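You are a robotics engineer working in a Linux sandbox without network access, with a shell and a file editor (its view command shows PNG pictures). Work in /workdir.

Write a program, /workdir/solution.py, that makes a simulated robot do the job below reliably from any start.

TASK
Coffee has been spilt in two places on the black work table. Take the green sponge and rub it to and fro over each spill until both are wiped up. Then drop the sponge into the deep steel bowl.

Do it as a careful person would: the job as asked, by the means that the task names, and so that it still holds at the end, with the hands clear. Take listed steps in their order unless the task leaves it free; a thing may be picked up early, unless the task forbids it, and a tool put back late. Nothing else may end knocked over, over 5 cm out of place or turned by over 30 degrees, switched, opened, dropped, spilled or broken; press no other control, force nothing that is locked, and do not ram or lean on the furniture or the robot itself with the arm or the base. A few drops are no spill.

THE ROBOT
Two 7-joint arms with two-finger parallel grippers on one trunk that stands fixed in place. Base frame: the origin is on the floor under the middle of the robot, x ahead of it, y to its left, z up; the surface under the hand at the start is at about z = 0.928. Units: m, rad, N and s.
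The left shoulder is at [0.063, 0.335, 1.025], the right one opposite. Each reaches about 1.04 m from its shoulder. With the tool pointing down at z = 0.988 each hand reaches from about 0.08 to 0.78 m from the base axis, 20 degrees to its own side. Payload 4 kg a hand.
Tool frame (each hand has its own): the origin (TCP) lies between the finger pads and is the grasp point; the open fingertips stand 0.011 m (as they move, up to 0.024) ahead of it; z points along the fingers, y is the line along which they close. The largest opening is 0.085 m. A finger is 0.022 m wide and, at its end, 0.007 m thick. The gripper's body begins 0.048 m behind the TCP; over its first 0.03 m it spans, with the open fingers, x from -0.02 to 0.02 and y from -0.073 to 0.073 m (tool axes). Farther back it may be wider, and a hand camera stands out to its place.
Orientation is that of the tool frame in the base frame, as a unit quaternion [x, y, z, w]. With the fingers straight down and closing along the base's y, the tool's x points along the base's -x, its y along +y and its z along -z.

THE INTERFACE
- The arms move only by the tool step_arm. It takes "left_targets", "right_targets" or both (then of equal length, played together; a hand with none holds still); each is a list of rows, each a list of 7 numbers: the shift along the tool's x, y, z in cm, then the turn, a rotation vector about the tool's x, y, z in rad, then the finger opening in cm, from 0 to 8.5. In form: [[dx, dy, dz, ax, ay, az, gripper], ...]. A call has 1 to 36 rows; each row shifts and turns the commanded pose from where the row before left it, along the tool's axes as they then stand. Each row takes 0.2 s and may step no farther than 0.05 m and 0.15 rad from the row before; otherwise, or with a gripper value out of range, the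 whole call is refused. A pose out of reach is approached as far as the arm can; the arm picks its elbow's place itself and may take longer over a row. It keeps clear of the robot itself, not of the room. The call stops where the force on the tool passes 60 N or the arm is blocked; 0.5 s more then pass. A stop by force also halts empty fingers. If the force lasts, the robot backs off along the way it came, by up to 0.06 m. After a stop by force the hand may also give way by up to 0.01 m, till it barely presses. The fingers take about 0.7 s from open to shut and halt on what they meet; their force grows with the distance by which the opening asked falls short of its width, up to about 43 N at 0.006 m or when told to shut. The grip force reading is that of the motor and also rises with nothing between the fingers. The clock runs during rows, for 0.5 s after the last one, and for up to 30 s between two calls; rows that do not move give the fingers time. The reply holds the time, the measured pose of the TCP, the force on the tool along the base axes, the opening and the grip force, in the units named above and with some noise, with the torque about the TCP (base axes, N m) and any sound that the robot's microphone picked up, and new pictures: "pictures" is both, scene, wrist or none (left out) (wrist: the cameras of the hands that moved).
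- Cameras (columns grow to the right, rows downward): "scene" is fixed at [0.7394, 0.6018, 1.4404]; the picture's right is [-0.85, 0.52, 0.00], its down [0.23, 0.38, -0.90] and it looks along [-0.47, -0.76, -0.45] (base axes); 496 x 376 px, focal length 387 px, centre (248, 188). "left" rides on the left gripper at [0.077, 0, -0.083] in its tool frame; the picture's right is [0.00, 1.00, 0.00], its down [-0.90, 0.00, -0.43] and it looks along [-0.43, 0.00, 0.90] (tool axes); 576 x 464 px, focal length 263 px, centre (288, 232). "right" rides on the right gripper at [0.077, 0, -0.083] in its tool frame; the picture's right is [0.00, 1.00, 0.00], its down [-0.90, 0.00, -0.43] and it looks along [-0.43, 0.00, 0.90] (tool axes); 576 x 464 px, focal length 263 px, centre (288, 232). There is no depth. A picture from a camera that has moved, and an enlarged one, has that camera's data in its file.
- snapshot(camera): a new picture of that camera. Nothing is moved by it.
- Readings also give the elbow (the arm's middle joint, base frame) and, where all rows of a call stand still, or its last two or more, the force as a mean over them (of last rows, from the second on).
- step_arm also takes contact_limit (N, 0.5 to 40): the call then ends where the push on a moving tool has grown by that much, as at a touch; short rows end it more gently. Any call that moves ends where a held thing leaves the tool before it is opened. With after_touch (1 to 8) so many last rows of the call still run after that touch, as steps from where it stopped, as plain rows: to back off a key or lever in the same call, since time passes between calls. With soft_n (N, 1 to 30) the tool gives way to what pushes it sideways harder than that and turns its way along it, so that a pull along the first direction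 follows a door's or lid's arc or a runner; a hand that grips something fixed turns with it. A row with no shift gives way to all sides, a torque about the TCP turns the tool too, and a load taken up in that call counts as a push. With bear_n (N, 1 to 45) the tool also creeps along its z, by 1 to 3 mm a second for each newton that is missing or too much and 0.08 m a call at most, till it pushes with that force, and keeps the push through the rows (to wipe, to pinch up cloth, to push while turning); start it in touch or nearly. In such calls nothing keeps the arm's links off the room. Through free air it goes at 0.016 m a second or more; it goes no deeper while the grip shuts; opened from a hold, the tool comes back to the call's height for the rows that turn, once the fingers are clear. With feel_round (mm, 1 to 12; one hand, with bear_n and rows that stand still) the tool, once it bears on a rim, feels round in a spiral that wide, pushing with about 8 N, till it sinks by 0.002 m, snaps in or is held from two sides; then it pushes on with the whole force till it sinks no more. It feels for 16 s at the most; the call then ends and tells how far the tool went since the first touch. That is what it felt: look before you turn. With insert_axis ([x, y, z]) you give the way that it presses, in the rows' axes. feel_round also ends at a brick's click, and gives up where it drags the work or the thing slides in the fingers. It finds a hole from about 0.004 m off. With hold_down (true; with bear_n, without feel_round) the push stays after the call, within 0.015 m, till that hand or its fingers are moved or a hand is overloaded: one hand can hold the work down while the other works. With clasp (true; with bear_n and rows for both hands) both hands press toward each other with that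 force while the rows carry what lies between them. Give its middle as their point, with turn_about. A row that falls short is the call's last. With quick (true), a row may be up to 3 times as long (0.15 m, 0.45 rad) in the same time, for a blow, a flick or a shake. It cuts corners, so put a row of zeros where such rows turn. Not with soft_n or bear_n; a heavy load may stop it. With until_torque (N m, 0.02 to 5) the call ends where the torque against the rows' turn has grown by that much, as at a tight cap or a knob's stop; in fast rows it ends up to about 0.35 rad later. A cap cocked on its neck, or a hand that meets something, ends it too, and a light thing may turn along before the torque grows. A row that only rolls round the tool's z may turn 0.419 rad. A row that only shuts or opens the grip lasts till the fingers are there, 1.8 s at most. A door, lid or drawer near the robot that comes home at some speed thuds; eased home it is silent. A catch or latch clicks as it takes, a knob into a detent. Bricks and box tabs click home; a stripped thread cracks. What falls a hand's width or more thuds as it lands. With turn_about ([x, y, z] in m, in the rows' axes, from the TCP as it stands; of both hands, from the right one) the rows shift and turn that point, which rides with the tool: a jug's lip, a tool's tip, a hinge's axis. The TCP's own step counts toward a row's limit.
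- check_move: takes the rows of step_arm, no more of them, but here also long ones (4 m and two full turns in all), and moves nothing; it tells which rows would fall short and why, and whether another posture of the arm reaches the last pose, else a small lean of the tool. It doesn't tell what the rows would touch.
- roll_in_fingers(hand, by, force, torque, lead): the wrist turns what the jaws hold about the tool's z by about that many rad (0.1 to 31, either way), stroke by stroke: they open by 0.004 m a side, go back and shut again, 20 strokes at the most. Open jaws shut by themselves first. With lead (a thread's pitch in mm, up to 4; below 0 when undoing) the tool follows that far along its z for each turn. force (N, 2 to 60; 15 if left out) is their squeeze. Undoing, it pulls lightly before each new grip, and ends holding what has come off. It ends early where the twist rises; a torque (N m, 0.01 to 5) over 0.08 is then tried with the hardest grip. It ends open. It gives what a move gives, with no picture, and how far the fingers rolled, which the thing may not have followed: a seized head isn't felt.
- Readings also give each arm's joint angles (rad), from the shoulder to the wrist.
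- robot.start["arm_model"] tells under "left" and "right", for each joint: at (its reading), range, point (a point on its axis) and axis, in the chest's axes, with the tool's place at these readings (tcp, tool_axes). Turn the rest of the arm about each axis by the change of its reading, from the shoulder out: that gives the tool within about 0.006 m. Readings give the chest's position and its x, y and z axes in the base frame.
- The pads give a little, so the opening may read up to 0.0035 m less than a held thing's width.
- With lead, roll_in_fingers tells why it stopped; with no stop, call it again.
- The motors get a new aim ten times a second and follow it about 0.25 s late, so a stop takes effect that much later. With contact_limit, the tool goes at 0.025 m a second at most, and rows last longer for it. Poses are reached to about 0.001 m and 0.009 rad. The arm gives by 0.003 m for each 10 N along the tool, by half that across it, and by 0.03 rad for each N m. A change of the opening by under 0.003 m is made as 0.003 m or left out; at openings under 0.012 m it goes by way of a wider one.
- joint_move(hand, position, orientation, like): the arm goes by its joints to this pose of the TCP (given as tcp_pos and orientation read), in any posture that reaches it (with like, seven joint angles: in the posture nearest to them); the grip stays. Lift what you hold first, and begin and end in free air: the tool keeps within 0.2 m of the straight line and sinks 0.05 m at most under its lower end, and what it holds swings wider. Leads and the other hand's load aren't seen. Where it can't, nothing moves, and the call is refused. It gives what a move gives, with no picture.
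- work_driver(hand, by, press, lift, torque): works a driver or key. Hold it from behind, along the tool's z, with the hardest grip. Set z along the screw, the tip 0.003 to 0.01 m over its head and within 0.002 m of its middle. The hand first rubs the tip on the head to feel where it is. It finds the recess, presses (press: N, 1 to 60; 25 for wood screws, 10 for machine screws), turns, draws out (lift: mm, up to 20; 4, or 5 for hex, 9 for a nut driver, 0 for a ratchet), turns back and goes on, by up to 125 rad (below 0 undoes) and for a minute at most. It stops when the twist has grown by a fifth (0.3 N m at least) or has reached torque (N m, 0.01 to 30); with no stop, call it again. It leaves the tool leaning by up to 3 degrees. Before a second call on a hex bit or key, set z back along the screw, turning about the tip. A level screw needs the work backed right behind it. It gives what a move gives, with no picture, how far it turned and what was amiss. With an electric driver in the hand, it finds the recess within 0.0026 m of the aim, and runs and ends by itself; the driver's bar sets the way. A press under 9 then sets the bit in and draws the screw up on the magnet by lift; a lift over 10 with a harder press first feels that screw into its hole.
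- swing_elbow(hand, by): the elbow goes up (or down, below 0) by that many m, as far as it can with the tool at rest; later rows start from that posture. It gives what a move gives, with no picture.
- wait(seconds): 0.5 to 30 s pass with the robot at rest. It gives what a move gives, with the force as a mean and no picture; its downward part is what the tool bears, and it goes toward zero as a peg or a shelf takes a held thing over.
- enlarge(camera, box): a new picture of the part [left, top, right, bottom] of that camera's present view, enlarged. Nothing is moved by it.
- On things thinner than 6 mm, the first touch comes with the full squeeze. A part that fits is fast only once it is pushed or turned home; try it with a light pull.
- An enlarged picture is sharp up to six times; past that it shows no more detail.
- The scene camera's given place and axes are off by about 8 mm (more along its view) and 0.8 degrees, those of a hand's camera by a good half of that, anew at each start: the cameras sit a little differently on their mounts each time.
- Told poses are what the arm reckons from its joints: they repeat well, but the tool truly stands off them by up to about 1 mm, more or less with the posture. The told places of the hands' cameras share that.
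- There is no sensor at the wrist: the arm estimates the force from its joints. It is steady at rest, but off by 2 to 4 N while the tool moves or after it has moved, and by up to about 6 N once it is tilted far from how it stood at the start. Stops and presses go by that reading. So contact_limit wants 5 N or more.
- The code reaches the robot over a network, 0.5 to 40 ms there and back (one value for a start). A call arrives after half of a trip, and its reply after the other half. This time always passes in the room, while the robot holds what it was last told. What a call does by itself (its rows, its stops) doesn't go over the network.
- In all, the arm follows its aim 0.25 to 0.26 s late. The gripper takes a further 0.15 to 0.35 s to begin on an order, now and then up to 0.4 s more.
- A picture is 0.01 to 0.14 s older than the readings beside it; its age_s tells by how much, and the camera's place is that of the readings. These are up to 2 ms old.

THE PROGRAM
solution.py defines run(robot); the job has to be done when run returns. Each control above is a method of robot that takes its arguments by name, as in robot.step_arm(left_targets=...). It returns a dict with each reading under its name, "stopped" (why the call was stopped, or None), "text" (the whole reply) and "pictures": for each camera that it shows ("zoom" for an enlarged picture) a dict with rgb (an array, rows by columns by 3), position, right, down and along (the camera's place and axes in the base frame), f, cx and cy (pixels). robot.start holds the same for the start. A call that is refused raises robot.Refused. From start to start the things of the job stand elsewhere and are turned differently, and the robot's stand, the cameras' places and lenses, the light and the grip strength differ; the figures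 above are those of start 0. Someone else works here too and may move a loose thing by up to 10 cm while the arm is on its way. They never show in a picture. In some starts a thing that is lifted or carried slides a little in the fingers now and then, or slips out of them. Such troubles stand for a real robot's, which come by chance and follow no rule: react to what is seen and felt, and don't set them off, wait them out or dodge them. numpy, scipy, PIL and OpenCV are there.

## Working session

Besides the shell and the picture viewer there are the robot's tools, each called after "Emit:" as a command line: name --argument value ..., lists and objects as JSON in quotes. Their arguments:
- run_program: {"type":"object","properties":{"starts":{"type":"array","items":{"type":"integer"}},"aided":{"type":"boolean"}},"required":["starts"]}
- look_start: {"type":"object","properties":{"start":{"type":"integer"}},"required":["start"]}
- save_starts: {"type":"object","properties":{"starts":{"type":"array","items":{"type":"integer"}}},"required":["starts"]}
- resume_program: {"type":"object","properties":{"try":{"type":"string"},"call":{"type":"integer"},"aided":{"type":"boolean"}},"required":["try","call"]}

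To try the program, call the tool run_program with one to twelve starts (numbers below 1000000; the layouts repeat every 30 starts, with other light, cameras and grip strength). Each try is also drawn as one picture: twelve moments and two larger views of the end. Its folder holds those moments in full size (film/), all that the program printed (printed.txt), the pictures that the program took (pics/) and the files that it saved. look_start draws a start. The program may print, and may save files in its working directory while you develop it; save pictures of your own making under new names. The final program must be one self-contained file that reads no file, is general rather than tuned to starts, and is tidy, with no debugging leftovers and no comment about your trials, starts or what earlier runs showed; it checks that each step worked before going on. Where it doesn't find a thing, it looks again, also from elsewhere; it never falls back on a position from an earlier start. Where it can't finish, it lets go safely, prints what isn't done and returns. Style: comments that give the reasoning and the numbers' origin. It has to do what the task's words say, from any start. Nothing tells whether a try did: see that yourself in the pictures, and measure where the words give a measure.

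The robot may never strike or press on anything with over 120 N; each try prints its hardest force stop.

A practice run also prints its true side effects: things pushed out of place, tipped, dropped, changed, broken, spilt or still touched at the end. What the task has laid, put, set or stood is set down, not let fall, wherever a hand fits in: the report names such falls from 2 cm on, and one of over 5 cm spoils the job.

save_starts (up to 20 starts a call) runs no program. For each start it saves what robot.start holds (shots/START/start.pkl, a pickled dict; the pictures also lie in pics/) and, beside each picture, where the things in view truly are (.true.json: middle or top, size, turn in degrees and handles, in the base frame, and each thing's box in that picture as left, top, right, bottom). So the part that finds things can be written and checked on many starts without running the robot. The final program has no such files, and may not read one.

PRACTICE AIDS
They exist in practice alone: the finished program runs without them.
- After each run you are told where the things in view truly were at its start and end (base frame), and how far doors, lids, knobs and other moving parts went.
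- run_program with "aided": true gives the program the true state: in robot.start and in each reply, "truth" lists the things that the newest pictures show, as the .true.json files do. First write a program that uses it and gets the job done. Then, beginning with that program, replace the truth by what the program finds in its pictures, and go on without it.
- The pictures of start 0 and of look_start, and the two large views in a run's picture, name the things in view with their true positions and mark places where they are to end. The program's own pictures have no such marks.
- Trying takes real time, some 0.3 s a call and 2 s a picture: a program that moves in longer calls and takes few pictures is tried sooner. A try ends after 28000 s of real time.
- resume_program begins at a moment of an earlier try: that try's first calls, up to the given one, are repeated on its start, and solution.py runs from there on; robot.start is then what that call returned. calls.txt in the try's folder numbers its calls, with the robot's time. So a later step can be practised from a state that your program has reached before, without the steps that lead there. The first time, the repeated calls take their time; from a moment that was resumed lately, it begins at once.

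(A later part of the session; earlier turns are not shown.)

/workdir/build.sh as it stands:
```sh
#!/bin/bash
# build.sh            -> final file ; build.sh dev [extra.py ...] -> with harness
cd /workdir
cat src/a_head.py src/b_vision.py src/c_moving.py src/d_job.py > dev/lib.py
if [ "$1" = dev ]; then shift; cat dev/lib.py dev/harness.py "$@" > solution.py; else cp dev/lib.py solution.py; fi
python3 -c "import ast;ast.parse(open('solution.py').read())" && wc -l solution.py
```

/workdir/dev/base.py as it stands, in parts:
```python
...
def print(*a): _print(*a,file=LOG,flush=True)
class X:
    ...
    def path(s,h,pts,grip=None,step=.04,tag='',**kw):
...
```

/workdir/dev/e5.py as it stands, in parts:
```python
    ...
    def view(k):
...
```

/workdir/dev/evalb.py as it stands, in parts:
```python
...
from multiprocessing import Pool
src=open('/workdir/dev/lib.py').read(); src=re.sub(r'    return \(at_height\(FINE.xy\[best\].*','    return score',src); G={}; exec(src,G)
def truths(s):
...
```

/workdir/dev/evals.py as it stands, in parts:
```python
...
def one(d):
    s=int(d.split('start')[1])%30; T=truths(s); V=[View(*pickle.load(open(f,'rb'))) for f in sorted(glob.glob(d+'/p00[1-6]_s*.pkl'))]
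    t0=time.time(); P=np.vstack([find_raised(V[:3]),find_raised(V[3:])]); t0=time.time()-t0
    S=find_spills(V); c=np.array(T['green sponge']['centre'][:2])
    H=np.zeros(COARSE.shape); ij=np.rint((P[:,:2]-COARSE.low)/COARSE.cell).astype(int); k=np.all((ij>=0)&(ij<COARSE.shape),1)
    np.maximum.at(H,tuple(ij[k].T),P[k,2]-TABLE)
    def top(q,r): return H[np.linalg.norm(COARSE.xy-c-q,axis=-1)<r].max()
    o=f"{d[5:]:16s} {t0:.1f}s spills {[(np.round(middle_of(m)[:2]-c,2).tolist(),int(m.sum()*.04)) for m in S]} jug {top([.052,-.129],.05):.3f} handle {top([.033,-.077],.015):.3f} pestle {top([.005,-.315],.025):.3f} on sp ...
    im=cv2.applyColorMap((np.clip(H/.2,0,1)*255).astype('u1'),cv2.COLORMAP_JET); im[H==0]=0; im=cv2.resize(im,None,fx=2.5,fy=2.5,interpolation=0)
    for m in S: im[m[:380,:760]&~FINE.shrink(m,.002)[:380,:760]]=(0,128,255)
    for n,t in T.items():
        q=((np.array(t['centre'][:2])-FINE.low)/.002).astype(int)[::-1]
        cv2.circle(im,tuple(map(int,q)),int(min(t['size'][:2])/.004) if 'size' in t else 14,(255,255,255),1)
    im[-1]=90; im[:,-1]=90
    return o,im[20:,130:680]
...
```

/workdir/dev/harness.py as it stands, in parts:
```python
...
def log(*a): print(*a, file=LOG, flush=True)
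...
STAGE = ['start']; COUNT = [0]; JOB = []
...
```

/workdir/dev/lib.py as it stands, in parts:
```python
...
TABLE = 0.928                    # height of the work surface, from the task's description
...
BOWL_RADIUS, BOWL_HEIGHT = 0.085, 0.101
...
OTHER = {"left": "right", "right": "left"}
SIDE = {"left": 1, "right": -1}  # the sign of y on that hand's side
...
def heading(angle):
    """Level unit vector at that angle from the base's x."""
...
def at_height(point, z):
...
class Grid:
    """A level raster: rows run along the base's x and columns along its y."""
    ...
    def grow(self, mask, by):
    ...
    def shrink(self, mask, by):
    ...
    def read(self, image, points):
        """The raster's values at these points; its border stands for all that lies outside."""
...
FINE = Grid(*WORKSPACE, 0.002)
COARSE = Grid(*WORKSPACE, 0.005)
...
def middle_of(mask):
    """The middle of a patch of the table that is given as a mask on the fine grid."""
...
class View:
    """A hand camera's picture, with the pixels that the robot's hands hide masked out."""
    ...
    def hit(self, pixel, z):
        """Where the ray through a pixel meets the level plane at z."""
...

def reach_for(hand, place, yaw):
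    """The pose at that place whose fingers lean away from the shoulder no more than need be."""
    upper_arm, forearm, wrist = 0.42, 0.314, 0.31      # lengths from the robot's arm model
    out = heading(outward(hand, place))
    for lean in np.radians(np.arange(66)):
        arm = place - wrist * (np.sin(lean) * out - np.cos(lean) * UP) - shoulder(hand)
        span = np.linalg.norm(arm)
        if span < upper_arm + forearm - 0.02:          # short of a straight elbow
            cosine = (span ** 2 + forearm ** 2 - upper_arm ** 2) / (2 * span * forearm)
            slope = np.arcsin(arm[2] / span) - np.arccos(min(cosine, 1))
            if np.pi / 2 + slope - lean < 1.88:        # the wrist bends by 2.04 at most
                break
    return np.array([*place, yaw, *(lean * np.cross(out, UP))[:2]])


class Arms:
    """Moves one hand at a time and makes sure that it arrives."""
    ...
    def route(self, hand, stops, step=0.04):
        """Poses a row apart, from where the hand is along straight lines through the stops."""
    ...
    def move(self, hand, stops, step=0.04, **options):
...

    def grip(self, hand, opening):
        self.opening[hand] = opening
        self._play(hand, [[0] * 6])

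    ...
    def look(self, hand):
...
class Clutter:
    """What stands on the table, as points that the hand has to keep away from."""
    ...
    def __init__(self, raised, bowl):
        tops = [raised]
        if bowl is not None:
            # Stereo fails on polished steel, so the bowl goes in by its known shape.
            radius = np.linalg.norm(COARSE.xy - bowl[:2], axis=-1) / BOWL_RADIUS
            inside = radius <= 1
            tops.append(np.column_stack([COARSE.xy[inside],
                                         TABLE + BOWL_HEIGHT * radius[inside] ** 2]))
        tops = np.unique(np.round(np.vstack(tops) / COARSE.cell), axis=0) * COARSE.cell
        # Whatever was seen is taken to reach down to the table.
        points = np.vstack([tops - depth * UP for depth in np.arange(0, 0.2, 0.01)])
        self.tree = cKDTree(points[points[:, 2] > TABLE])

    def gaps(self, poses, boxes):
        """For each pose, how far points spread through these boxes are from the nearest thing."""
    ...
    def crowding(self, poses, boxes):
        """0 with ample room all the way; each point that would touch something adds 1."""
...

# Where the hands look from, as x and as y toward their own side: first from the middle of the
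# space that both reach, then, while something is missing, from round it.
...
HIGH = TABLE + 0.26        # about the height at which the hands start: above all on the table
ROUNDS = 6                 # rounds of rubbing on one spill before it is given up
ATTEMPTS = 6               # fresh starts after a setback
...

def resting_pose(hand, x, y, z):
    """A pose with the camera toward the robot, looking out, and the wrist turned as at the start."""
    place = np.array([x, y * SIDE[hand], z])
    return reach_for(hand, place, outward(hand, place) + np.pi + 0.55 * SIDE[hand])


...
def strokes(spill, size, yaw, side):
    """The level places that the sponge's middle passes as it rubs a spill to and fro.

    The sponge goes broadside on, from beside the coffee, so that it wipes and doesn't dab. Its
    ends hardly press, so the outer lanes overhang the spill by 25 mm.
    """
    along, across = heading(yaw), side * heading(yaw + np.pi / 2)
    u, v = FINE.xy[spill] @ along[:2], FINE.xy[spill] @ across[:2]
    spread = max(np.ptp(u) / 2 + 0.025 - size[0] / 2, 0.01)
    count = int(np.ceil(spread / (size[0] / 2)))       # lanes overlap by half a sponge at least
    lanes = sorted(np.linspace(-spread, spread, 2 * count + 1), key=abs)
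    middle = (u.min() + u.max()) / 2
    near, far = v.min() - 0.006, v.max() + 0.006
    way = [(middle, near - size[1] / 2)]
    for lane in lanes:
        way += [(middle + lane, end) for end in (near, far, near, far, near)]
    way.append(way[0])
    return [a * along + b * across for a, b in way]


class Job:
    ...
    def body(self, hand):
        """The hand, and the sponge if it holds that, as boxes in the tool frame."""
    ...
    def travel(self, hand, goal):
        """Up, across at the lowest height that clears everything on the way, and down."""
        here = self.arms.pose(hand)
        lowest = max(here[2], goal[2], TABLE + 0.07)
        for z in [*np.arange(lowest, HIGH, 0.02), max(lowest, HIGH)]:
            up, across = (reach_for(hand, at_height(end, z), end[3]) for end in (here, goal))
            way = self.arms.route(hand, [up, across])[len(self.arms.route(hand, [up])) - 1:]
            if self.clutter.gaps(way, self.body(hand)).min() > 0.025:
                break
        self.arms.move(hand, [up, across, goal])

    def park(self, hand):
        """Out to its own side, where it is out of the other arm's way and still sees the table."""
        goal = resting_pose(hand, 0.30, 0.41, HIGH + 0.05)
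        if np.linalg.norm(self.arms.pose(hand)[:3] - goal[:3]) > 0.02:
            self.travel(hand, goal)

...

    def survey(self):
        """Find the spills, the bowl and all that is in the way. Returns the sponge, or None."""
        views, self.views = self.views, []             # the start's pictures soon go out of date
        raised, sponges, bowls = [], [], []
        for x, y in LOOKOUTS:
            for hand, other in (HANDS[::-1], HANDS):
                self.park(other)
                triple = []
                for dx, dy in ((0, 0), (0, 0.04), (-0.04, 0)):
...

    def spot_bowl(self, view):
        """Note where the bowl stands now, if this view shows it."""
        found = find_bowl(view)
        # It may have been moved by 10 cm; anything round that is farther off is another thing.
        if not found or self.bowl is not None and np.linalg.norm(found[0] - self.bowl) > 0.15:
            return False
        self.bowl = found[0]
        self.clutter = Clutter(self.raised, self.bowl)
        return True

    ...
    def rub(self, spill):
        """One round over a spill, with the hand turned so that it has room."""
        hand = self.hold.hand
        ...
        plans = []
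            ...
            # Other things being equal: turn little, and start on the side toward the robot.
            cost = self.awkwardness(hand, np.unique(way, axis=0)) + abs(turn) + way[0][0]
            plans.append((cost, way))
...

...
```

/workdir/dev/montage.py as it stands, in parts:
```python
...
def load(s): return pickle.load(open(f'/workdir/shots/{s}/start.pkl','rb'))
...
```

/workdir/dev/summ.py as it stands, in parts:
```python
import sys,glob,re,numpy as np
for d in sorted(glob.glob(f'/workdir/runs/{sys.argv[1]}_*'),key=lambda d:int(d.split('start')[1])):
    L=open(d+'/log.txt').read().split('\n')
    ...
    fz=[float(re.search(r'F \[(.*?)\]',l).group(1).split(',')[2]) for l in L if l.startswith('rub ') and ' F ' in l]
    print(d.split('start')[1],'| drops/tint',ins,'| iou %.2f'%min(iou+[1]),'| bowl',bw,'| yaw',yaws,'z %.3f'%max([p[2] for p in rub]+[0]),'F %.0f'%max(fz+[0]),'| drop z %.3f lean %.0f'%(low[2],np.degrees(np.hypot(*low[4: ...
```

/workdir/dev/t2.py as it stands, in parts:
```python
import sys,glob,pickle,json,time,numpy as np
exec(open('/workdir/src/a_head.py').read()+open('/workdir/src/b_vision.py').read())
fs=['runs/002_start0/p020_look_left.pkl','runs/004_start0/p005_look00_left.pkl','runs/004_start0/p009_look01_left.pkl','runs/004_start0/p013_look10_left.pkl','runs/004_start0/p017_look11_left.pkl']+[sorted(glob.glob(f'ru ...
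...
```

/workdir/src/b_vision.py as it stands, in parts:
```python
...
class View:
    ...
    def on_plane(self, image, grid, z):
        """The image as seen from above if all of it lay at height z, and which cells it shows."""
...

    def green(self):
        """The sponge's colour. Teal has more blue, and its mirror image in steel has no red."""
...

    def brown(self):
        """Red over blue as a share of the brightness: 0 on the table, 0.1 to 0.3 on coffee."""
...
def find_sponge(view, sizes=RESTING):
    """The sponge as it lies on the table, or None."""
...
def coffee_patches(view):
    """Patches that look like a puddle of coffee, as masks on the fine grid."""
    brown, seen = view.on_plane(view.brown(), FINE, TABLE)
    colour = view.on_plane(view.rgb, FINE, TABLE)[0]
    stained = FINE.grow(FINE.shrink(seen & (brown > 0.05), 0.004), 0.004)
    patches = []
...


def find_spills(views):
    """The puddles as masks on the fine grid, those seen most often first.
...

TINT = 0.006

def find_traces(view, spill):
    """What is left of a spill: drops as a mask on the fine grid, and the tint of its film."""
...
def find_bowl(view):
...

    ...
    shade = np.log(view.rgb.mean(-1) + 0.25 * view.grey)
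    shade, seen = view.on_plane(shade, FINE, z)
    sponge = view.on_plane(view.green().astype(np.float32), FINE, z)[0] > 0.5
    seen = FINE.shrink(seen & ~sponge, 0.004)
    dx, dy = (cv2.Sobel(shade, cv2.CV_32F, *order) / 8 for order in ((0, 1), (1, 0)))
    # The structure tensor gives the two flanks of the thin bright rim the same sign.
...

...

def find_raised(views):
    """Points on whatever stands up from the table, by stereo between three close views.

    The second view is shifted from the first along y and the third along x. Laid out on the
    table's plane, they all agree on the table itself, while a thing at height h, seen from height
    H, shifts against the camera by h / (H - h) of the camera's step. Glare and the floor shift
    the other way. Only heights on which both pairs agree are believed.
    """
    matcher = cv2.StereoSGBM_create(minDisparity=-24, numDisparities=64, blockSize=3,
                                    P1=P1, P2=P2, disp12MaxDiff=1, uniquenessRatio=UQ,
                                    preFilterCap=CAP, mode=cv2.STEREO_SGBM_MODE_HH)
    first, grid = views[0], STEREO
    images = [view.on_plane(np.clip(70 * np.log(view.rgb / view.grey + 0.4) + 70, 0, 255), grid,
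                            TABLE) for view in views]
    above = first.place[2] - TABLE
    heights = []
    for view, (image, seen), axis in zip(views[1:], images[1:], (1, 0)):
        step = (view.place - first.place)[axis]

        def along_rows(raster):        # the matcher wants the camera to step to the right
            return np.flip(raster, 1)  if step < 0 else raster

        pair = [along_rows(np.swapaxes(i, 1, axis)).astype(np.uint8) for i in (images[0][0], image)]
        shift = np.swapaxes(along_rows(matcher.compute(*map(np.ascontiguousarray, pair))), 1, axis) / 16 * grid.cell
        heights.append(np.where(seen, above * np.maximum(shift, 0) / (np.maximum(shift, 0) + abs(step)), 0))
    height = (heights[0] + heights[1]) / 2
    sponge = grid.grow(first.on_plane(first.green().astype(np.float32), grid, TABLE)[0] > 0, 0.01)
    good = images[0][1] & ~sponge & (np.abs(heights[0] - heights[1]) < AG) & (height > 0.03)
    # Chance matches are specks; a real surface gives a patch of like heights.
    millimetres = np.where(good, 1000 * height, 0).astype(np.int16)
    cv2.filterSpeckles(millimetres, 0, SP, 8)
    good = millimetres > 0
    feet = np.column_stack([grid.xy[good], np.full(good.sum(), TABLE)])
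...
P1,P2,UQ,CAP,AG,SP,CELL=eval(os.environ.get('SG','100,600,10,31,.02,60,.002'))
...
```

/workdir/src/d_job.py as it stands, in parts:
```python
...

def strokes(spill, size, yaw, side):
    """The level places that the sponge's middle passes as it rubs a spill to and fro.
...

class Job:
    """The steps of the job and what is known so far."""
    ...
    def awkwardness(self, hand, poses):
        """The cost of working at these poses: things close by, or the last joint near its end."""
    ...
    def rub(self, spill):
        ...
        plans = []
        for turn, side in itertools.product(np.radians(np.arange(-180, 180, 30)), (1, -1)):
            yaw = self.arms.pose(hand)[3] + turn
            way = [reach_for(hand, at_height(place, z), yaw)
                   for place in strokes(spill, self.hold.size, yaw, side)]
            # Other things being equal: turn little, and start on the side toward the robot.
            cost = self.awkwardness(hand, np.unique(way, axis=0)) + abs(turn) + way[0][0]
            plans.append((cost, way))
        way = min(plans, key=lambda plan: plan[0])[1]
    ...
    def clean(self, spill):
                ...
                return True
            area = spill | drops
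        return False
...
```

View /workdir/dev/o.png

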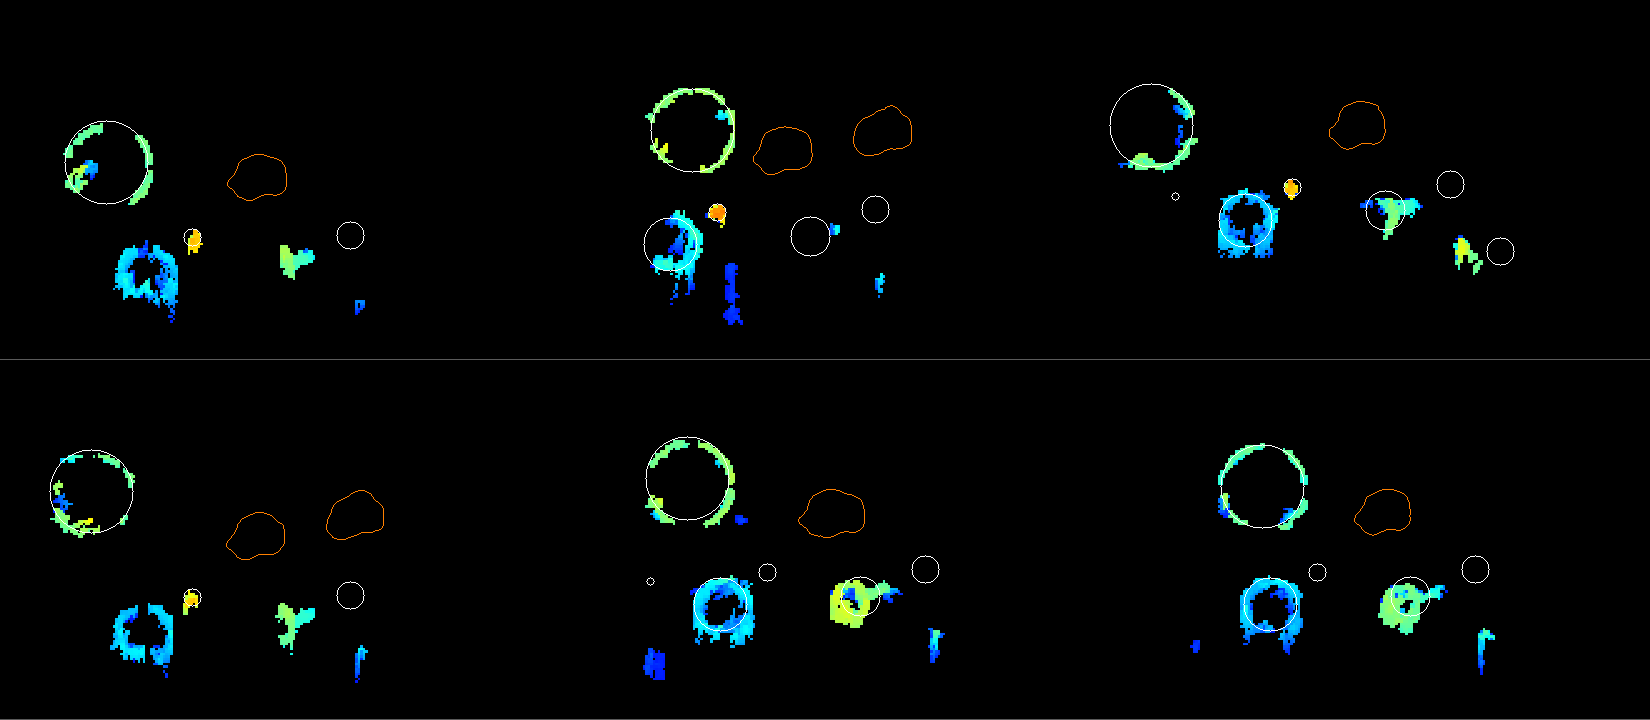

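```bash
cd /workdir && python3 - <<'EOF'
p='/workdir/src/b_vision.py'; s=open(p).read()
a=s.index("def find_raised")
s=s[:a]+'''def find_raised(views):
    """Points on whatever stands up from the table, by stereo between three close views.

    The second view is a step further along x than the first, and the third a step along y. Laid
    out on the table's plane, all agree on the table itself, while a thing at height h, seen from
    height H, shifts back by h / (H - h) of the step. Glare and the floor shift the other way.
    """
    grid = Grid((0.0, -0.9), (1.25, 0.9), FINE.cell)   # a tall thing's image lies far behind it
    first = views[0]
    above = first.place[2] - TABLE
    # On a log scale the veins of the dark stone count as much as the edges of a white jug.
    images = [view.on_plane(70 * np.log(view.rgb / view.grey + 0.4) + 70, grid, TABLE)[0]
              .clip(0, 255).astype(np.uint8) for view in views]
    matcher = cv2.StereoSGBM_create(minDisparity=-24, numDisparities=64, blockSize=3, P1=100,
                                    P2=600, disp12MaxDiff=1, preFilterCap=31, uniquenessRatio=10,
                                    mode=cv2.STEREO_SGBM_MODE_HH)
    heights = []
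    for axis in (0, 1):
        pair = (np.swapaxes(images[i], axis, 1).copy() for i in (0, axis + 1))
        shift = np.swapaxes(matcher.compute(*pair), axis, 1).clip(0) / 16 * grid.cell
        step = (views[axis + 1].place - first.place)[axis]
        heights.append(above * shift / (shift + step))
    height = np.mean(heights, axis=0)
    # One pixel of shift is some 15 mm of height, so nothing under twice that is believed.
    good = (first.bare_view(grid) & (height > 0.03) & (np.abs(heights[0] - heights[1]) < 0.02))
    # Chance matches are specks; a real surface gives a patch of like heights.
    millimetres = np.where(good, 1000 * height, 0).astype(np.int16)
    cv2.filterSpeckles(millimetres, 0, 60, 8)
    good = millimetres > 0
    feet = np.column_stack([grid.xy[good], np.full(good.sum(), TABLE)])
    return feet + (first.place - feet) * (height[good] / above)[:, None]
'''
s=s.replace("good = (first.bare_view(grid) & (height > 0.03) & (np.abs(heights[0] - heights[1]) < 0.02))","good = first.open_cells(grid, TABLE) & (height > 0.03) & (np.ptp(heights, axis=0) < 0.02)")
s=s.replace('''    def green(self):''','''    def open_cells(self, grid, z):
        """The cells of a level plane that neither a hand nor the sponge hides, with a margin."""
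        sponge, seen = self.on_plane(self.green().astype(np.float32), grid, z)
        return grid.shrink(seen & (sponge < 0.5), 0.006)

    def green(self):''')
s=s.replace('''    shade, seen = view.on_plane(shade, FINE, z)
    sponge = view.on_plane(view.green().astype(np.float32), FINE, z)[0] > 0.5
    seen = FINE.shrink(seen & ~sponge, 0.004)
''','''    shade, seen = view.on_plane(shade, FINE, z)[0], view.open_cells(FINE, z)
''')
s=s.replace('''    brown, seen = view.on_plane(view.brown(), FINE, TABLE)
    seen &= ~FINE.grow(view.on_plane(view.green().astype(np.float32), FINE, TABLE)[0] > 0, 0.004)
''','''    brown, seen = view.on_plane(view.brown(), FINE, TABLE)[0], view.open_cells(FINE, TABLE)
''')
s=s.replace("TINT = 0.006","TINT = 0.004")
open(p,'w').write(s)

p='/workdir/src/c_moving.py'; s=open(p).read()
s=s.replace('''def reach_for(hand, place, yaw):
    """The pose at that place whose fingers lean away from the shoulder no more than need be."""''','''def reach_for(hand, place, yaw, degrees=0):
    """The pose at a place, leaning away from the shoulder by so many degrees or as it has to."""''')
s=s.replace("np.arange(66)","np.arange(degrees, 66)").replace("lean < 1.88:        # the wrist bends by 2.04 at most","lean < 1.82:        # the wrist bends by 2.04 at most")
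s=s.replace("radius[inside] ** 2","radius[inside] ** 3")
s=s.replace('''    def grip(self, hand, opening):''','''    def raise_elbow(self, hand):
        """Turning the hand far swings the elbow aside, which uses up the wrist's bend."""
        if abs(self.readings[hand + "_joint angles"][4]) > 0.3:
            with contextlib.suppress(self.robot.Refused):
                self.readings = self.robot.swing_elbow(hand=hand, by=0.2)

    def grip(self, hand, opening):''')
open(p,'w').write(s)

p='/workdir/src/d_job.py'; s=open(p).read()
a=s.index("# Where the hands look from"); b=s.index("HIGH = ")
s=s[:a]+'''# Where each hand looks from: x, y toward its own side, and degrees of lean. The first pair shows
# the near and the far half of what the arms reach; the others serve while something is missing.
LOOKOUTS = (((0.46, 0.13, 0), (0.56, 0.18, 25)),
            ((0.36, 0.27, 0), (0.58, 0.06, 0)),
            ((0.46, 0.42, 0), (0.58, 0.32, 0)))
'''+s[b:]
s=s.replace("def resting_pose(hand, x, y, z):","def resting_pose(hand, x, y, z, degrees=0):").replace("np.pi + 0.55 * SIDE[hand])","np.pi + 0.55 * SIDE[hand], degrees)")
a=s.index("    def survey(self)"); b=s.index("    def spot_bowl")
s=s[:a]+'''    def scan(self, hand, x, y, degrees):
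        """Three views for stereo; 4 cm apart they still look alike enough to be matched."""
        pose = resting_pose(hand, x, y, HIGH, degrees)
        self.travel(hand, pose)
        views = [self.arms.look(hand)]
        for step in 0.04 * np.eye(2, 6):
            self.arms.move(hand, [pose + step])
            views.append(self.arms.look(hand))
        return views

    def survey(self):
        """Find the spills, the bowl and all that is in the way. Returns the sponge, or None."""
        views, self.views = self.views, []             # the start's pictures soon go out of date
        raised, sponges, bowls = [], [], []
        for lookouts in LOOKOUTS:
            for hand, (x, y, degrees) in itertools.product(("right", "left"), lookouts):
                self.park(OTHER[hand])
                triple = self.scan(hand, x, y, degrees)
                views += triple
                raised.append(find_raised(triple))
                sponges += filter(None, [find_sponge(triple[0])])
                bowls += filter(None, map(find_bowl, triple))
            for spill in find_spills(views):
                if len(self.spills) < 2 and not any((spill & known).any() for known in self.spills):
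                    self.spills.append(spill)
                    self.waiting.append(spill)
            if sponges and bowls and len(self.spills) == 2:
                break
        self.raised, self.bowl = np.vstack(raised), None
        if bowls:
            self.bowl = max(bowls, key=lambda bowl: bowl[1])[0]
            apart = np.linalg.norm((self.raised - self.bowl)[:, :2], axis=1)
            self.raised = self.raised[apart > BOWL_RADIUS + 0.025]
        self.clutter = Clutter(self.raised, self.bowl)
        return min(sponges, key=lambda sponge: (not sponge.whole, sponge.misfit), default=None)

'''+s[b:]
s=s.replace("        self.arms.move(hand, [up, across, goal])\n","        self.arms.move(hand, [up, across, goal])\n        self.arms.raise_elbow(hand)\n")
s=s.replace("    for lane in lanes:\n","    for lane in 2 * lanes:         # once over takes up the liquid, and once more its film\n")
s=s.replace("+ abs(turn) + way[0][0]","+ 2 * abs(turn) + way[0][0]")
s=s.replace("ROUNDS = 6 ","ROUNDS = 4 ")
s=s.replace("resting_pose(hand, 0.30, 0.41, HIGH + 0.05)","resting_pose(hand, 0.31, 0.42, HIGH + 0.05)")
open(p,'w').write(s)

p='/workdir/dev/harness.py'; s=open(p).read()
s+='''
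TRACE = []
_move = Arms.move
def _traced_move(self, hand, stops, step=0.04, **o):
    job = JOB[0] if JOB else None
    if job:
        poses = self.route(hand, stops, step); boxes = job.body(hand)
        TRACE.append((STAGE[-1], hand, poses, boxes, job.clutter.gaps(poses, boxes).min(), job.clutter.crowding(poses, boxes)))
        pickle.dump(TRACE, open('trace.pk', 'wb'))
    _move(self, hand, stops, step, **o)
Arms.move = _traced_move
_raise = Arms.raise_elbow
def _logged_raise(self, hand):
    a = self.readings; p = self.pose(hand); _raise(self, hand); b = self.readings
    if a is not b: log('ELBOW', round(b['clock'] - a['clock'], 1), a[hand + '_joint angles'][2:], b[hand + '_joint angles'][2:], self.pose(hand) - p, b['stopped'])
Arms.raise_elbow = _logged_raise
'''
open(p,'w').write(s)
p='/workdir/dev/summ.py'; s=open(p).read()
s=s.replace("import sys,glob,re,numpy as np\n",'''import sys,glob,re,json,pickle,os; sys.path.insert(0,'/workdir/dev')
from lib import *
def truth(s):
    T={}
    for c in('left','right','scene'):
        for t in json.load(open(f'/workdir/shots/{s}/pics/000_{c}.true.json'))['things']: T[t['name']]=t
    return np.array(T['green sponge']['centre'][:2]),np.array(T['deep steel bowl']['centre'][:2])
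def true_gaps(d):
    s=int(d.split('start')[1])%30
    if s>=20 or not os.path.exists(d+'/trace.pk'): return ''
    c,b=truth(s); xy=COARSE.xy-c; P=[]
    for m,h in((np.linalg.norm(xy-[.052,-.129],axis=-1)<.04,.1),(np.linalg.norm(xy-[.036,-.085],axis=-1)<.012,.088),(np.linalg.norm(xy-[.029,-.066],axis=-1)<.009,.085),(np.linalg.norm(xy-[.005,-.315],axis=-1)<.016,.14),(np.linalg.norm(xy-[.07,-.41],axis=-1)<.055,.072),((xy[...,0]>.1)&(xy[...,0]<.25)&(xy[...,1]>.015)&(xy[...,1]<.18),.14)):
        P.append(np.column_stack([COARSE.xy[m],np.full(m.sum(),TABLE+h)]))
    C=Clutter(np.vstack(P),at_height(b,1.029)); G={}
    for st,h,poses,boxes,gap,crowd in pickle.load(open(d+'/trace.pk','rb')):
        st=st if st in('pick','rub','drop') else 'else'; g=G.get(st,(1,1,0)); G[st]=(min(g[0],C.gaps(poses,boxes).min()),min(g[1],gap),max(g[2],crowd))
    return ' '.join(f'{k} {1000*v[0]:.0f}/{1000*v[1]:.0f}/{v[2]:.1f}' for k,v in sorted(G.items()))
''').replace("[:3] or '')","[:3] or '','\\n      true gap/seen gap/crowding:',true_gaps(d))")
open(p,'w').write(s)
p='/workdir/dev/evals.py'; s=open(p).read()
s=s.replace("sorted(glob.glob(d+'/p00[1-6]_s*.pkl'))]","sorted(glob.glob(d+'/p0*_survey*.pkl'))[:12]]").replace("np.vstack([find_raised(V[:3]),find_raised(V[3:])])","np.vstack([find_raised(V[i:i+3]) for i in range(0,12,3)])")
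open(p,'w').write(s)
EOF
./build.sh dev
```

```text
903 solution.py
```

Emit:
run_program --starts '[17,34,66,16]'

```text
start 17: the program ran to its end; ended at 183 s after 95 calls; force stops 0; side effects: none; picture: runs/011_start17/film.png
truly, at the start (base frame, m): green sponge middle [0.57, 0.2, 0.943]; deep steel bowl middle [0.451, -0.398, 0.978], turned 178.0 degrees; brass pestle middle [0.575, -0.115, 0.998], turned -90.0 degrees; cream jug middle [0.622, 0.071, 0.978], turned 110.0 degrees; brass mortar middle [0.64, -0.21, 0.964], turned -90.0 degrees; front noodle roll middle [0.704, 0.3, 1.016], turned to 0.0 degrees (shut 0.0, open 360.0); sour cherry middle [0.593, -0.349, 0.942], turned -90.0 degrees
truly, at the end (base frame, m): green sponge middle [0.455, -0.408, 0.961]; deep steel bowl middle [0.451, -0.399, 0.978], turned 178.0 degrees; sour cherry middle [0.593, -0.372, 0.942], turned -90.0 degrees; sour cherry middle [0.593, -0.349, 0.942], turned -90.0 degrees; saucer middle [0.605, -0.36, 0.937], turned -90.0 degrees; sour cherry middle [0.616, -0.372, 0.942], turned -90.0 degrees; sour cherry middle [0.616, -0.349, 0.942], turned -90.0 degrees
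truly, parts that move: front noodle roll turns from 0 (shut) to 360 (open) degrees: 0 at the start, 0 to 0 on the way, 0 at the end; noodle roller crank turns from 0 (shut) to 360 (open) degrees: 0 at the start, 0 to 0 on the way, 0 at the end; cherry stoner plunger slides from 0 (shut) to 22 (open) mm: -0 at the start, -0 to -0 on the way, -0 at the end; back noodle roll turns from 0 (shut) to 360 (open) degrees: 0 at the start, 0 to 0 on the way, 0 at the end; butter churn crank turns from 0 (shut) to 360 (open) degrees: 0 at the start, 0 to 0 on the way, 0 at the end; churn dasher turns from 0 (shut) to 360 (open) degrees: 0 at the start, 0 to 0 on the way, 0 at the end
Both spills are wiped up and the sponge is in the bowl.

start 34: the program ran to its end; ended at 207 s after 99 calls; force stops 0; side effects: none; picture: runs/011_start34/film.png
truly, at the start (base frame, m): green sponge middle [0.62, 0.25, 0.943]; deep steel bowl middle [0.437, -0.226, 0.978], turned 52.0 degrees; brass pestle middle [0.625, -0.065, 0.998], turned -90.0 degrees; brass mortar middle [0.69, -0.16, 0.964], turned -90.0 degrees; sour cherry middle [0.643, -0.299, 0.942], turned -90.0 degrees
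truly, at the end (base frame, m): green sponge middle [0.44, -0.224, 0.962]; deep steel bowl middle [0.437, -0.226, 0.978], turned 52.0 degrees
truly, parts that move: cherry stoner plunger slides from 0 (shut) to 22 (open) mm: -0 at the start, -0 to -0 on the way, -0 at the end; front noodle roll turns from 0 (shut) to 360 (open) degrees: 0 at the start, 0 to 0 on the way, 0 at the end; back noodle roll turns from 0 (shut) to 360 (open) degrees: 0 at the start, 0 to 0 on the way, 0 at the end; noodle roller crank turns from 0 (shut) to 360 (open) degrees: 0 at the start, 0 to 0 on the way, 0 at the end; butter churn crank turns from 0 (shut) to 360 (open) degrees: 0 at the start, 0 to 0 on the way, 0 at the end; churn dasher turns from 0 (shut) to 360 (open) degrees: 0 at the start, 0 to 0 on the way, 0 at the end
Both spills are wiped up and the sponge is in the bowl.

start 66: the program ran to its end; ended at 174 s after 97 calls; force stops 0; side effects: none; picture: runs/011_start66/film.png
truly, at the start (base frame, m): green sponge middle [0.62, 0.25, 0.943]; deep steel bowl middle [0.452, -0.176, 0.978], turned 62.0 degrees; brass pestle middle [0.625, -0.065, 0.998], turned -90.0 degrees; brass mortar middle [0.69, -0.16, 0.964], turned -90.0 degrees; cream jug middle [0.672, 0.121, 0.978], turned 110.0 degrees; sour cherry middle [0.643, -0.299, 0.942], turned -90.0 degrees
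truly, at the end (base frame, m): green sponge middle [0.451, -0.173, 0.964]; deep steel bowl middle [0.452, -0.176, 0.978], turned 62.0 degrees
truly, parts that move: cherry stoner plunger slides from 0 (shut) to 22 (open) mm: -0 at the start, -0 to -0 on the way, -0 at the end; front noodle roll turns from 0 (shut) to 360 (open) degrees: 0 at the start, 0 to 0 on the way, 0 at the end; back noodle roll turns from 0 (shut) to 360 (open) degrees: 0 at the start, 0 to 0 on the way, 0 at the end; butter churn crank turns from 0 (shut) to 360 (open) degrees: 0 at the start, 0 to 0 on the way, 0 at the end; noodle roller crank turns from 0 (shut) to 360 (open) degrees: 0 at the start, 0 to 0 on the way, 0 at the end; churn dasher turns from 0 (shut) to 360 (open) degrees: 0 at the start, 0 to 0 on the way, 0 at the end
Both spills are wiped up and the sponge is in the bowl.

start 16: the program ran to its end; ended at 182 s after 97 calls; force stops 0; side effects: none; picture: runs/011_start16/film.png
truly, at the start (base frame, m): green sponge middle [0.62, 0.15, 0.943]; deep steel bowl middle [0.46, -0.215, 0.978], turned -16.0 degrees; brass pestle middle [0.625, -0.165, 0.998], turned -90.0 degrees; cream jug middle [0.672, 0.021, 0.978], turned 110.0 degrees; brass mortar middle [0.69, -0.26, 0.964], turned -90.0 degrees
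truly, at the end (base frame, m): green sponge middle [0.463, -0.212, 0.964]; deep steel bowl middle [0.46, -0.215, 0.978], turned -16.0 degrees; sour cherry middle [0.643, -0.422, 0.942], turned -90.0 degrees; sour cherry middle [0.643, -0.399, 0.942], turned -90.0 degrees
truly, parts that move: cherry stoner plunger slides from 0 (shut) to 22 (open) mm: -0 at the start, -0 to -0 on the way, -0 at the end; front noodle roll turns from 0 (shut) to 360 (open) degrees: 0 at the start, 0 to 0 on the way, 0 at the end; back noodle roll turns from 0 (shut) to 360 (open) degrees: 0 at the start, 0 to 0 on the way, 0 at the end; noodle roller crank turns from 0 (shut) to 360 (open) degrees: 0 at the start, 0 to 0 on the way, 0 at the end; butter churn crank turns from 0 (shut) to 360 (open) degrees: 0 at the start, 0 to 0 on the way, 0 at the end; churn dasher turns from 0 (shut) to 360 (open) degrees: 0 at the start, 0 to 0 on the way, 0 at the end
Both spills are wiped up and the sponge is in the bowl.
```

```bash
cd /workdir && python3 dev/summ.py 011; grep -h ELBOW runs/011_start34/log.txt | cut -c1-200; python3 dev/evals.py runs/011_* | sed 's/spills \[.*\] jug/jug/'
```

```text
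16 | drops/tint 0.0/0 0.0/3 | iou 0.91 | bowl .77 .76 .91 .89 | yaw [69, 70, 99] z 0.976 F 4 | drop z 1.024 lean 6 | looks 6  
      true gap/seen gap/crowding: drop 15/20/1.0 else 40/40/0.0 pick 16/17/2.2 rub 4/2/12.7
17 | drops/tint 0.0/-1 0.0/3 | iou 0.93 | bowl .80 .79 .87 .78 | yaw [99, 100] z 0.976 F 3 | drop z 1.034 lean 34 | looks 5  
      true gap/seen gap/crowding: drop 21/20/0.4 else 40/40/0.0 pick 17/25/0.4 rub 17/14/2.9
34 | drops/tint 0.0/0 0.0/-3 | iou 0.89 | bowl .81 .80 .91 .88 | yaw [10, 100] z 0.976 F 5 | drop z 1.023 lean 5 | looks 5  
      true gap/seen gap/crowding: drop 13/19/1.0 else 40/40/0.0 pick 16/18/0.7 rub 8/3/5.3
66 | drops/tint 0.0/-1 0.0/3 | iou 0.92 | bowl .61 .61 .92 .89 | yaw [99] z 0.976 F 5 | drop z 1.024 lean 0 | looks 6  
      true gap/seen gap/crowding: drop 12/21/1.0 else 40/40/0.0 pick 16/13/1.3 rub 16/13/2.8
ELBOW 1.8 [0.838, 1.401, 0.419, 1.929, 1.997] [0.721, 1.4, 0.215, 1.836, 2.307] [ 0.0001 -0.0001  0.      0.      0.0027 -0.001 ] None
ELBOW 2.2 [1.299, 0.829, -0.841, 1.885, -1.494] [0.564, 0.812, -0.34, 1.723, -1.735] [ 0.0008 -0.0004  0.0004  0.      0.0015 -0.0013] None
011_start16      1.8s jug 0.113 handle 0.093 pestle 0.146 on spills 0.000 0.000
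011_start17      1.8s jug 0.109 handle 0.094 pestle 0.140 on spills 0.000 0.000
011_start34      1.7s jug 0.127 handle 0.101 pestle 0.151 on spills 0.000 0.000
011_start66      1.8s jug 0.115 handle 0.096 pestle 0.145 on spills 0.000 0.000
```

View /workdir/dev/o.png

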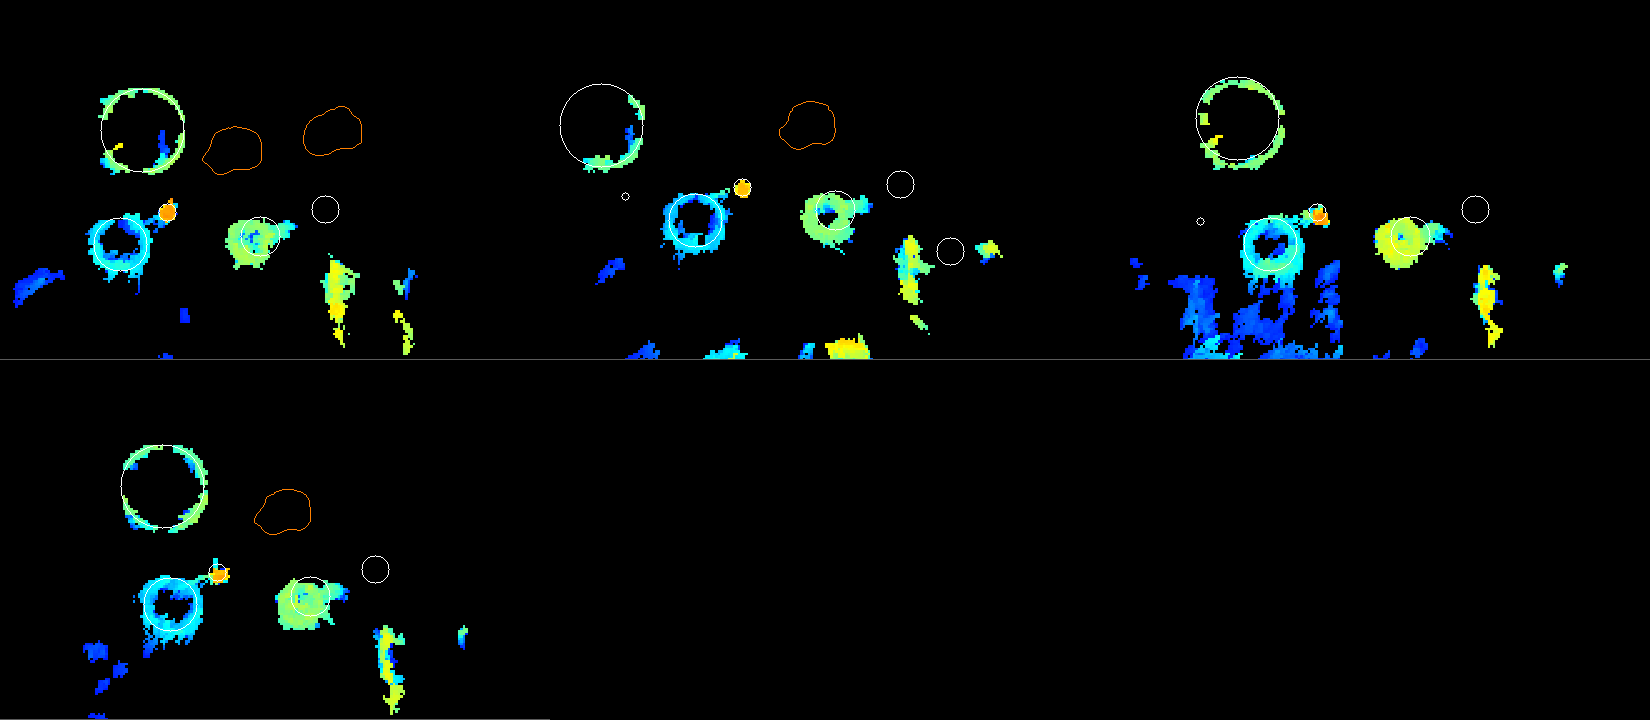

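```bash
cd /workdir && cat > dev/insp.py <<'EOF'
# brown maps of inspection views: insp.py pkl...
import sys,pickle,glob,os; sys.path.insert(0,'/workdir/dev')
from lib import *
top=[];bot=[]
for f in sys.argv[1:]:
    v=View(*pickle.load(open(f,'rb'))); c=v.hit(np.array([288,107.]),TABLE); S=pickle.load(open(sorted(glob.glob(os.path.dirname(f)+'/survey*.pk'))[0],'rb'))[2]
    m=min(S,key=lambda s:np.linalg.norm(middle_of(s)-c)); c=middle_of(m); g=Grid(c[:2]-.1,c[:2]+.1,.001)
    im,seen=v.on_plane(v.rgb,g,TABLE); b=cv2.GaussianBlur(v.on_plane(v.brown(),g,TABLE)[0],(0,0),1)
    im=(255*np.clip(im/255,0,1)**.6).astype('u1')[:200,:200,::-1].copy(); b=cv2.applyColorMap((np.clip((b+.03)/.08,0,1)*255).astype('u1'),cv2.COLORMAP_JET)[:200,:200].copy(); b[~seen[:200,:200]]=0
    cv2.drawContours(b,cv2.findContours(FINE.read(m,g.xy).astype('u1'),0,1)[0],-1,(0,0,0),1); cv2.putText(im,f.split('/')[1][:3]+' '+f.split('/')[1][9:]+' '+os.path.basename(f)[:4],(2,12),0,.45,(0,255,255),1)
    top.append(im); bot.append(b)
n=8
while len(top)%n: top.append(0*top[0]); bot.append(0*bot[0])
cv2.imwrite('/workdir/dev/o.png',np.vstack([np.hstack(x[i:i+n]) for i in range(0,len(top),n) for x in(top,bot)]))
EOF
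python3 dev/insp.py runs/011_*/p*_inspect_*.pkl $(ls runs/010_start16/p*_inspect_*.pkl) $(ls runs/010_start66/p*_inspect_*.pkl | sed -n '4,5p')
cat > dev/t5.py <<'EOF'
import sys,pickle,glob,re; sys.path.insert(0,'/workdir/dev')
src=open('/workdir/dev/lib.py').read().replace(".clip(0) / 16 * grid.cell"," / 16 * grid.cell; KEEP.append((shift,first.open_cells(grid,TABLE),grid,first))"); KEEP=[]; exec(src)
for d in ('runs/011_start34','runs/011_start66'):
    V=[View(*pickle.load(open(f,'rb'))) for f in sorted(glob.glob(d+'/p0*_survey*.pkl'))[:12]]
    for i in range(0,12,3): find_raised(V[i:i+3])
for shift,ok,g,v in KEEP:
    r=np.linalg.norm(g.xy-v.place[:2],axis=-1); m=ok&(np.abs(shift)<.008)
    print([round(1000*float(np.median(shift[m&(r>a)&(r<b)])),1) if (m&(r>a)&(r<b)).sum()>50 else None for a,b in((0,.1),(.1,.2),(.2,.3),(.3,.4),(.4,.5))],end=' ')
EOF
python3 dev/t5.py 2>/dev/null
```

```text
[0.0, 0.0, 0.0, 0.1, 0.1] [0.1, 0.0, 0.2, 0.4, 0.5] [0.8, 0.5, 0.8, 0.9, 1.4] [1.5, 0.4, 0.8, 0.8, 1.4] [0.8, 0.9, 1.5, 1.9, 2.0] [1.5, 1.3, 1.5, 2.0, 2.0] [1.1, 1.0, 1.8, 2.0, 2.6] [0.9, 0.6, 1.5, 2.0, 2.3] [-0.2, -0.2, -0.2, -0.2, 0.0] [-0.1, -0.1, -0.4, -0.2, 0.1] [4.6, 0.0, 0.0, 0.1, 0.4] [1.4, 0.0, 0.1, 0.1, 0.1] [0.0, 0.0, 0.0, 0.0, 0.0] [0.0, 0.0, 0.1, 0.2, 0.2] [0.1, 0.0, 0.0, 0.0, 0.1] [-0.5, 0.1, 0.2, 0.2, 0.5] 
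```

View /workdir/dev/o.png

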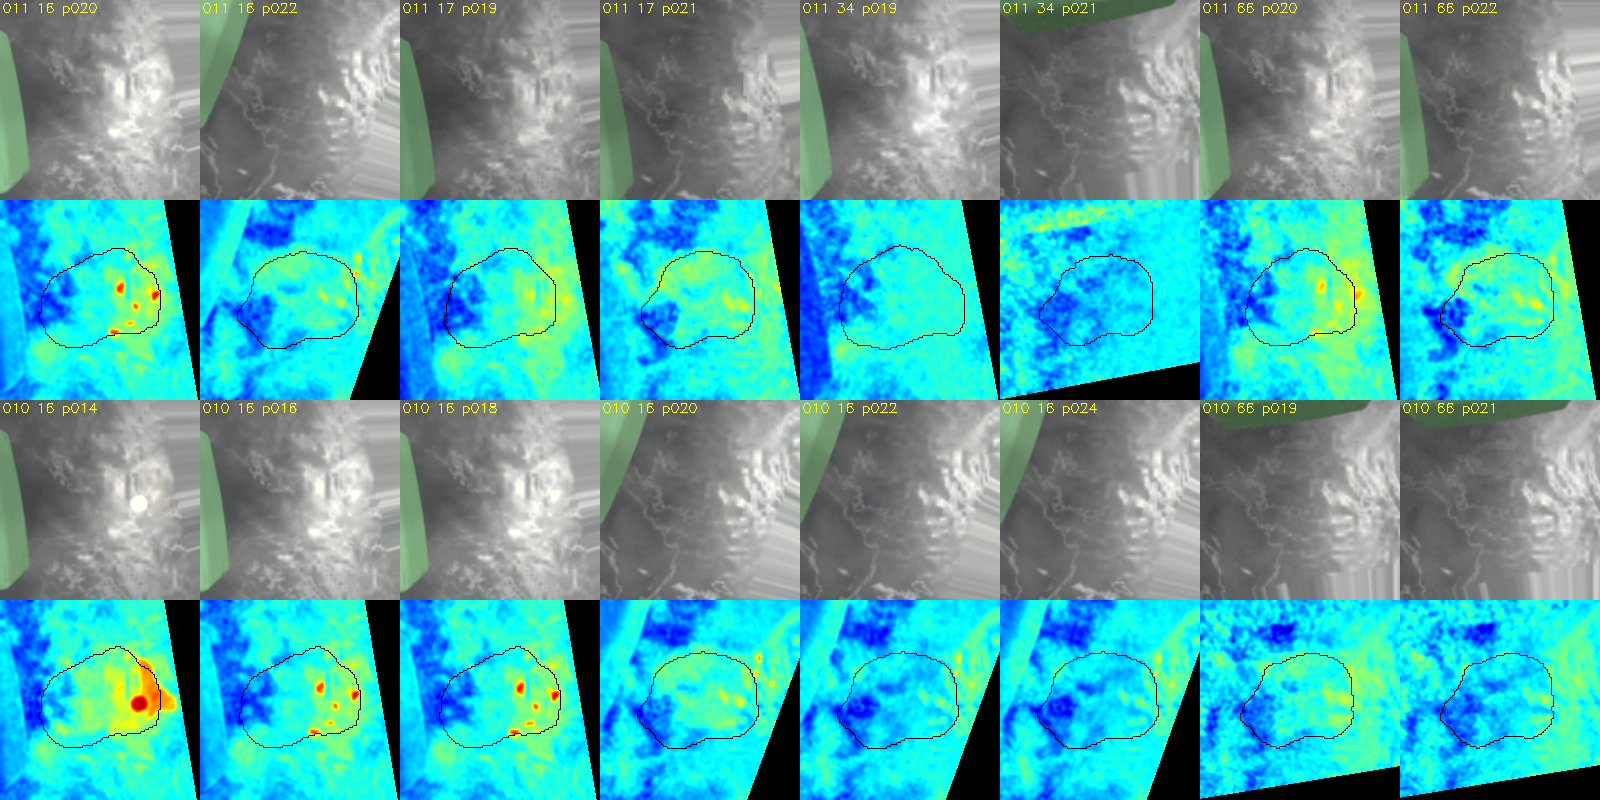

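```bash
cd /workdir && python3 - <<'EOF'
p='/workdir/src/b_vision.py'; s=open(p).read()
s=s.replace('''    heights = []
    for axis in (0, 1):''','''    seen, heights = first.open_cells(grid, TABLE), []
    for axis in (0, 1):''')
s=s.replace('''        shift = np.swapaxes(matcher.compute(*pair), axis, 1).clip(0) / 16 * grid.cell
''','''        shift = np.swapaxes(matcher.compute(*pair), axis, 1) / 16 * grid.cell
        # What shift the table itself shows comes from the errors in the camera's pose.
        on_table = shift[seen & (np.abs(shift) < 0.004)]
        shift = (shift - (np.median(on_table) if on_table.size else 0)).clip(0)
''')
s=s.replace("good = first.open_cells(grid, TABLE) & (height","good = seen & (height")
open(p,'w').write(s)
p='/workdir/src/d_job.py'; s=open(p).read()
a=s.index("def strokes("); b=s.index("class Job")
s=s[:a]+'''def strokes(spill, size, yaw, side, margin):
    """The level places that the sponge's middle passes as it rubs a spill to and fro.

    The sponge goes broadside on and starts beside the coffee, so that it wipes and doesn't dab.
    Its edges hardly press, so they pass the spill's by the margin, and at the turns by 1 cm more.
    """
    along, across = heading(yaw), side * heading(yaw + np.pi / 2)
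    u, v = FINE.xy[spill] @ along[:2], FINE.xy[spill] @ across[:2]
    middle = (u.min() + u.max()) / 2
    spread = max(np.ptp(u) / 2 + margin - size[0] / 2, 0.01)
    count = int(np.ceil(spread / (size[0] / 2)))       # lanes overlap by half a sponge at least
    beyond = margin + 0.01 - size[1] / 2
    near, far = v.min() - beyond, v.max() + beyond
    way = [(middle, v.min() - size[1] / 2 - 0.005)]
    # Once over takes up the liquid, and once more the film that this leaves.
    for lane in 2 * sorted(np.linspace(-spread, spread, 2 * count + 1), key=abs):
        way += [(middle + lane, end) for end in (near, far, near, far, near)]
    return [a * along + b * across for a, b in way + way[:1]]


'''+s[b:]
s=s.replace('''        for turn, side in itertools.product(np.radians(np.arange(-180, 180, 30)), (1, -1)):
''','''        for turn, side, margin in itertools.product(np.radians(np.arange(-180, 180, 30)), (1, -1),
                                                    (0.022, 0.012)):
''').replace("strokes(spill, self.hold.size, yaw, side)]","strokes(spill, self.hold.size, yaw, side, margin)]")
s=s.replace('''            # Other things being equal: turn little, and start on the side toward the robot.
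            cost = self.awkwardness(hand, np.unique(way, axis=0)) + 2 * abs(turn) + way[0][0]
''','''            # With equal room: turn little, rub wide, and start on the side toward the robot.
            cost = (self.awkwardness(hand, np.unique(way, axis=0))
                    + 2 * abs(turn) - 150 * margin + way[0][0])
''')
s=s.replace("area = spill | drops","area = spill | FINE.grow(drops, 0.01)")
open(p,'w').write(s)
EOF
cat > dev/x_dry.py <<'EOF'
_insp = Job.inspect
def _insp2(self, spill):
    r = _insp(self, spill)
    for k in range(4):
        self.arms.robot.wait(seconds=8); t = find_traces(self.arms.look(self.hold.hand), spill); log('DRY', self.arms.readings['clock'], round(t[1], 4))
    return r
Job.inspect = _insp2
EOF
./build.sh dev dev/x_dry.py
```

```text
915 solution.py
```

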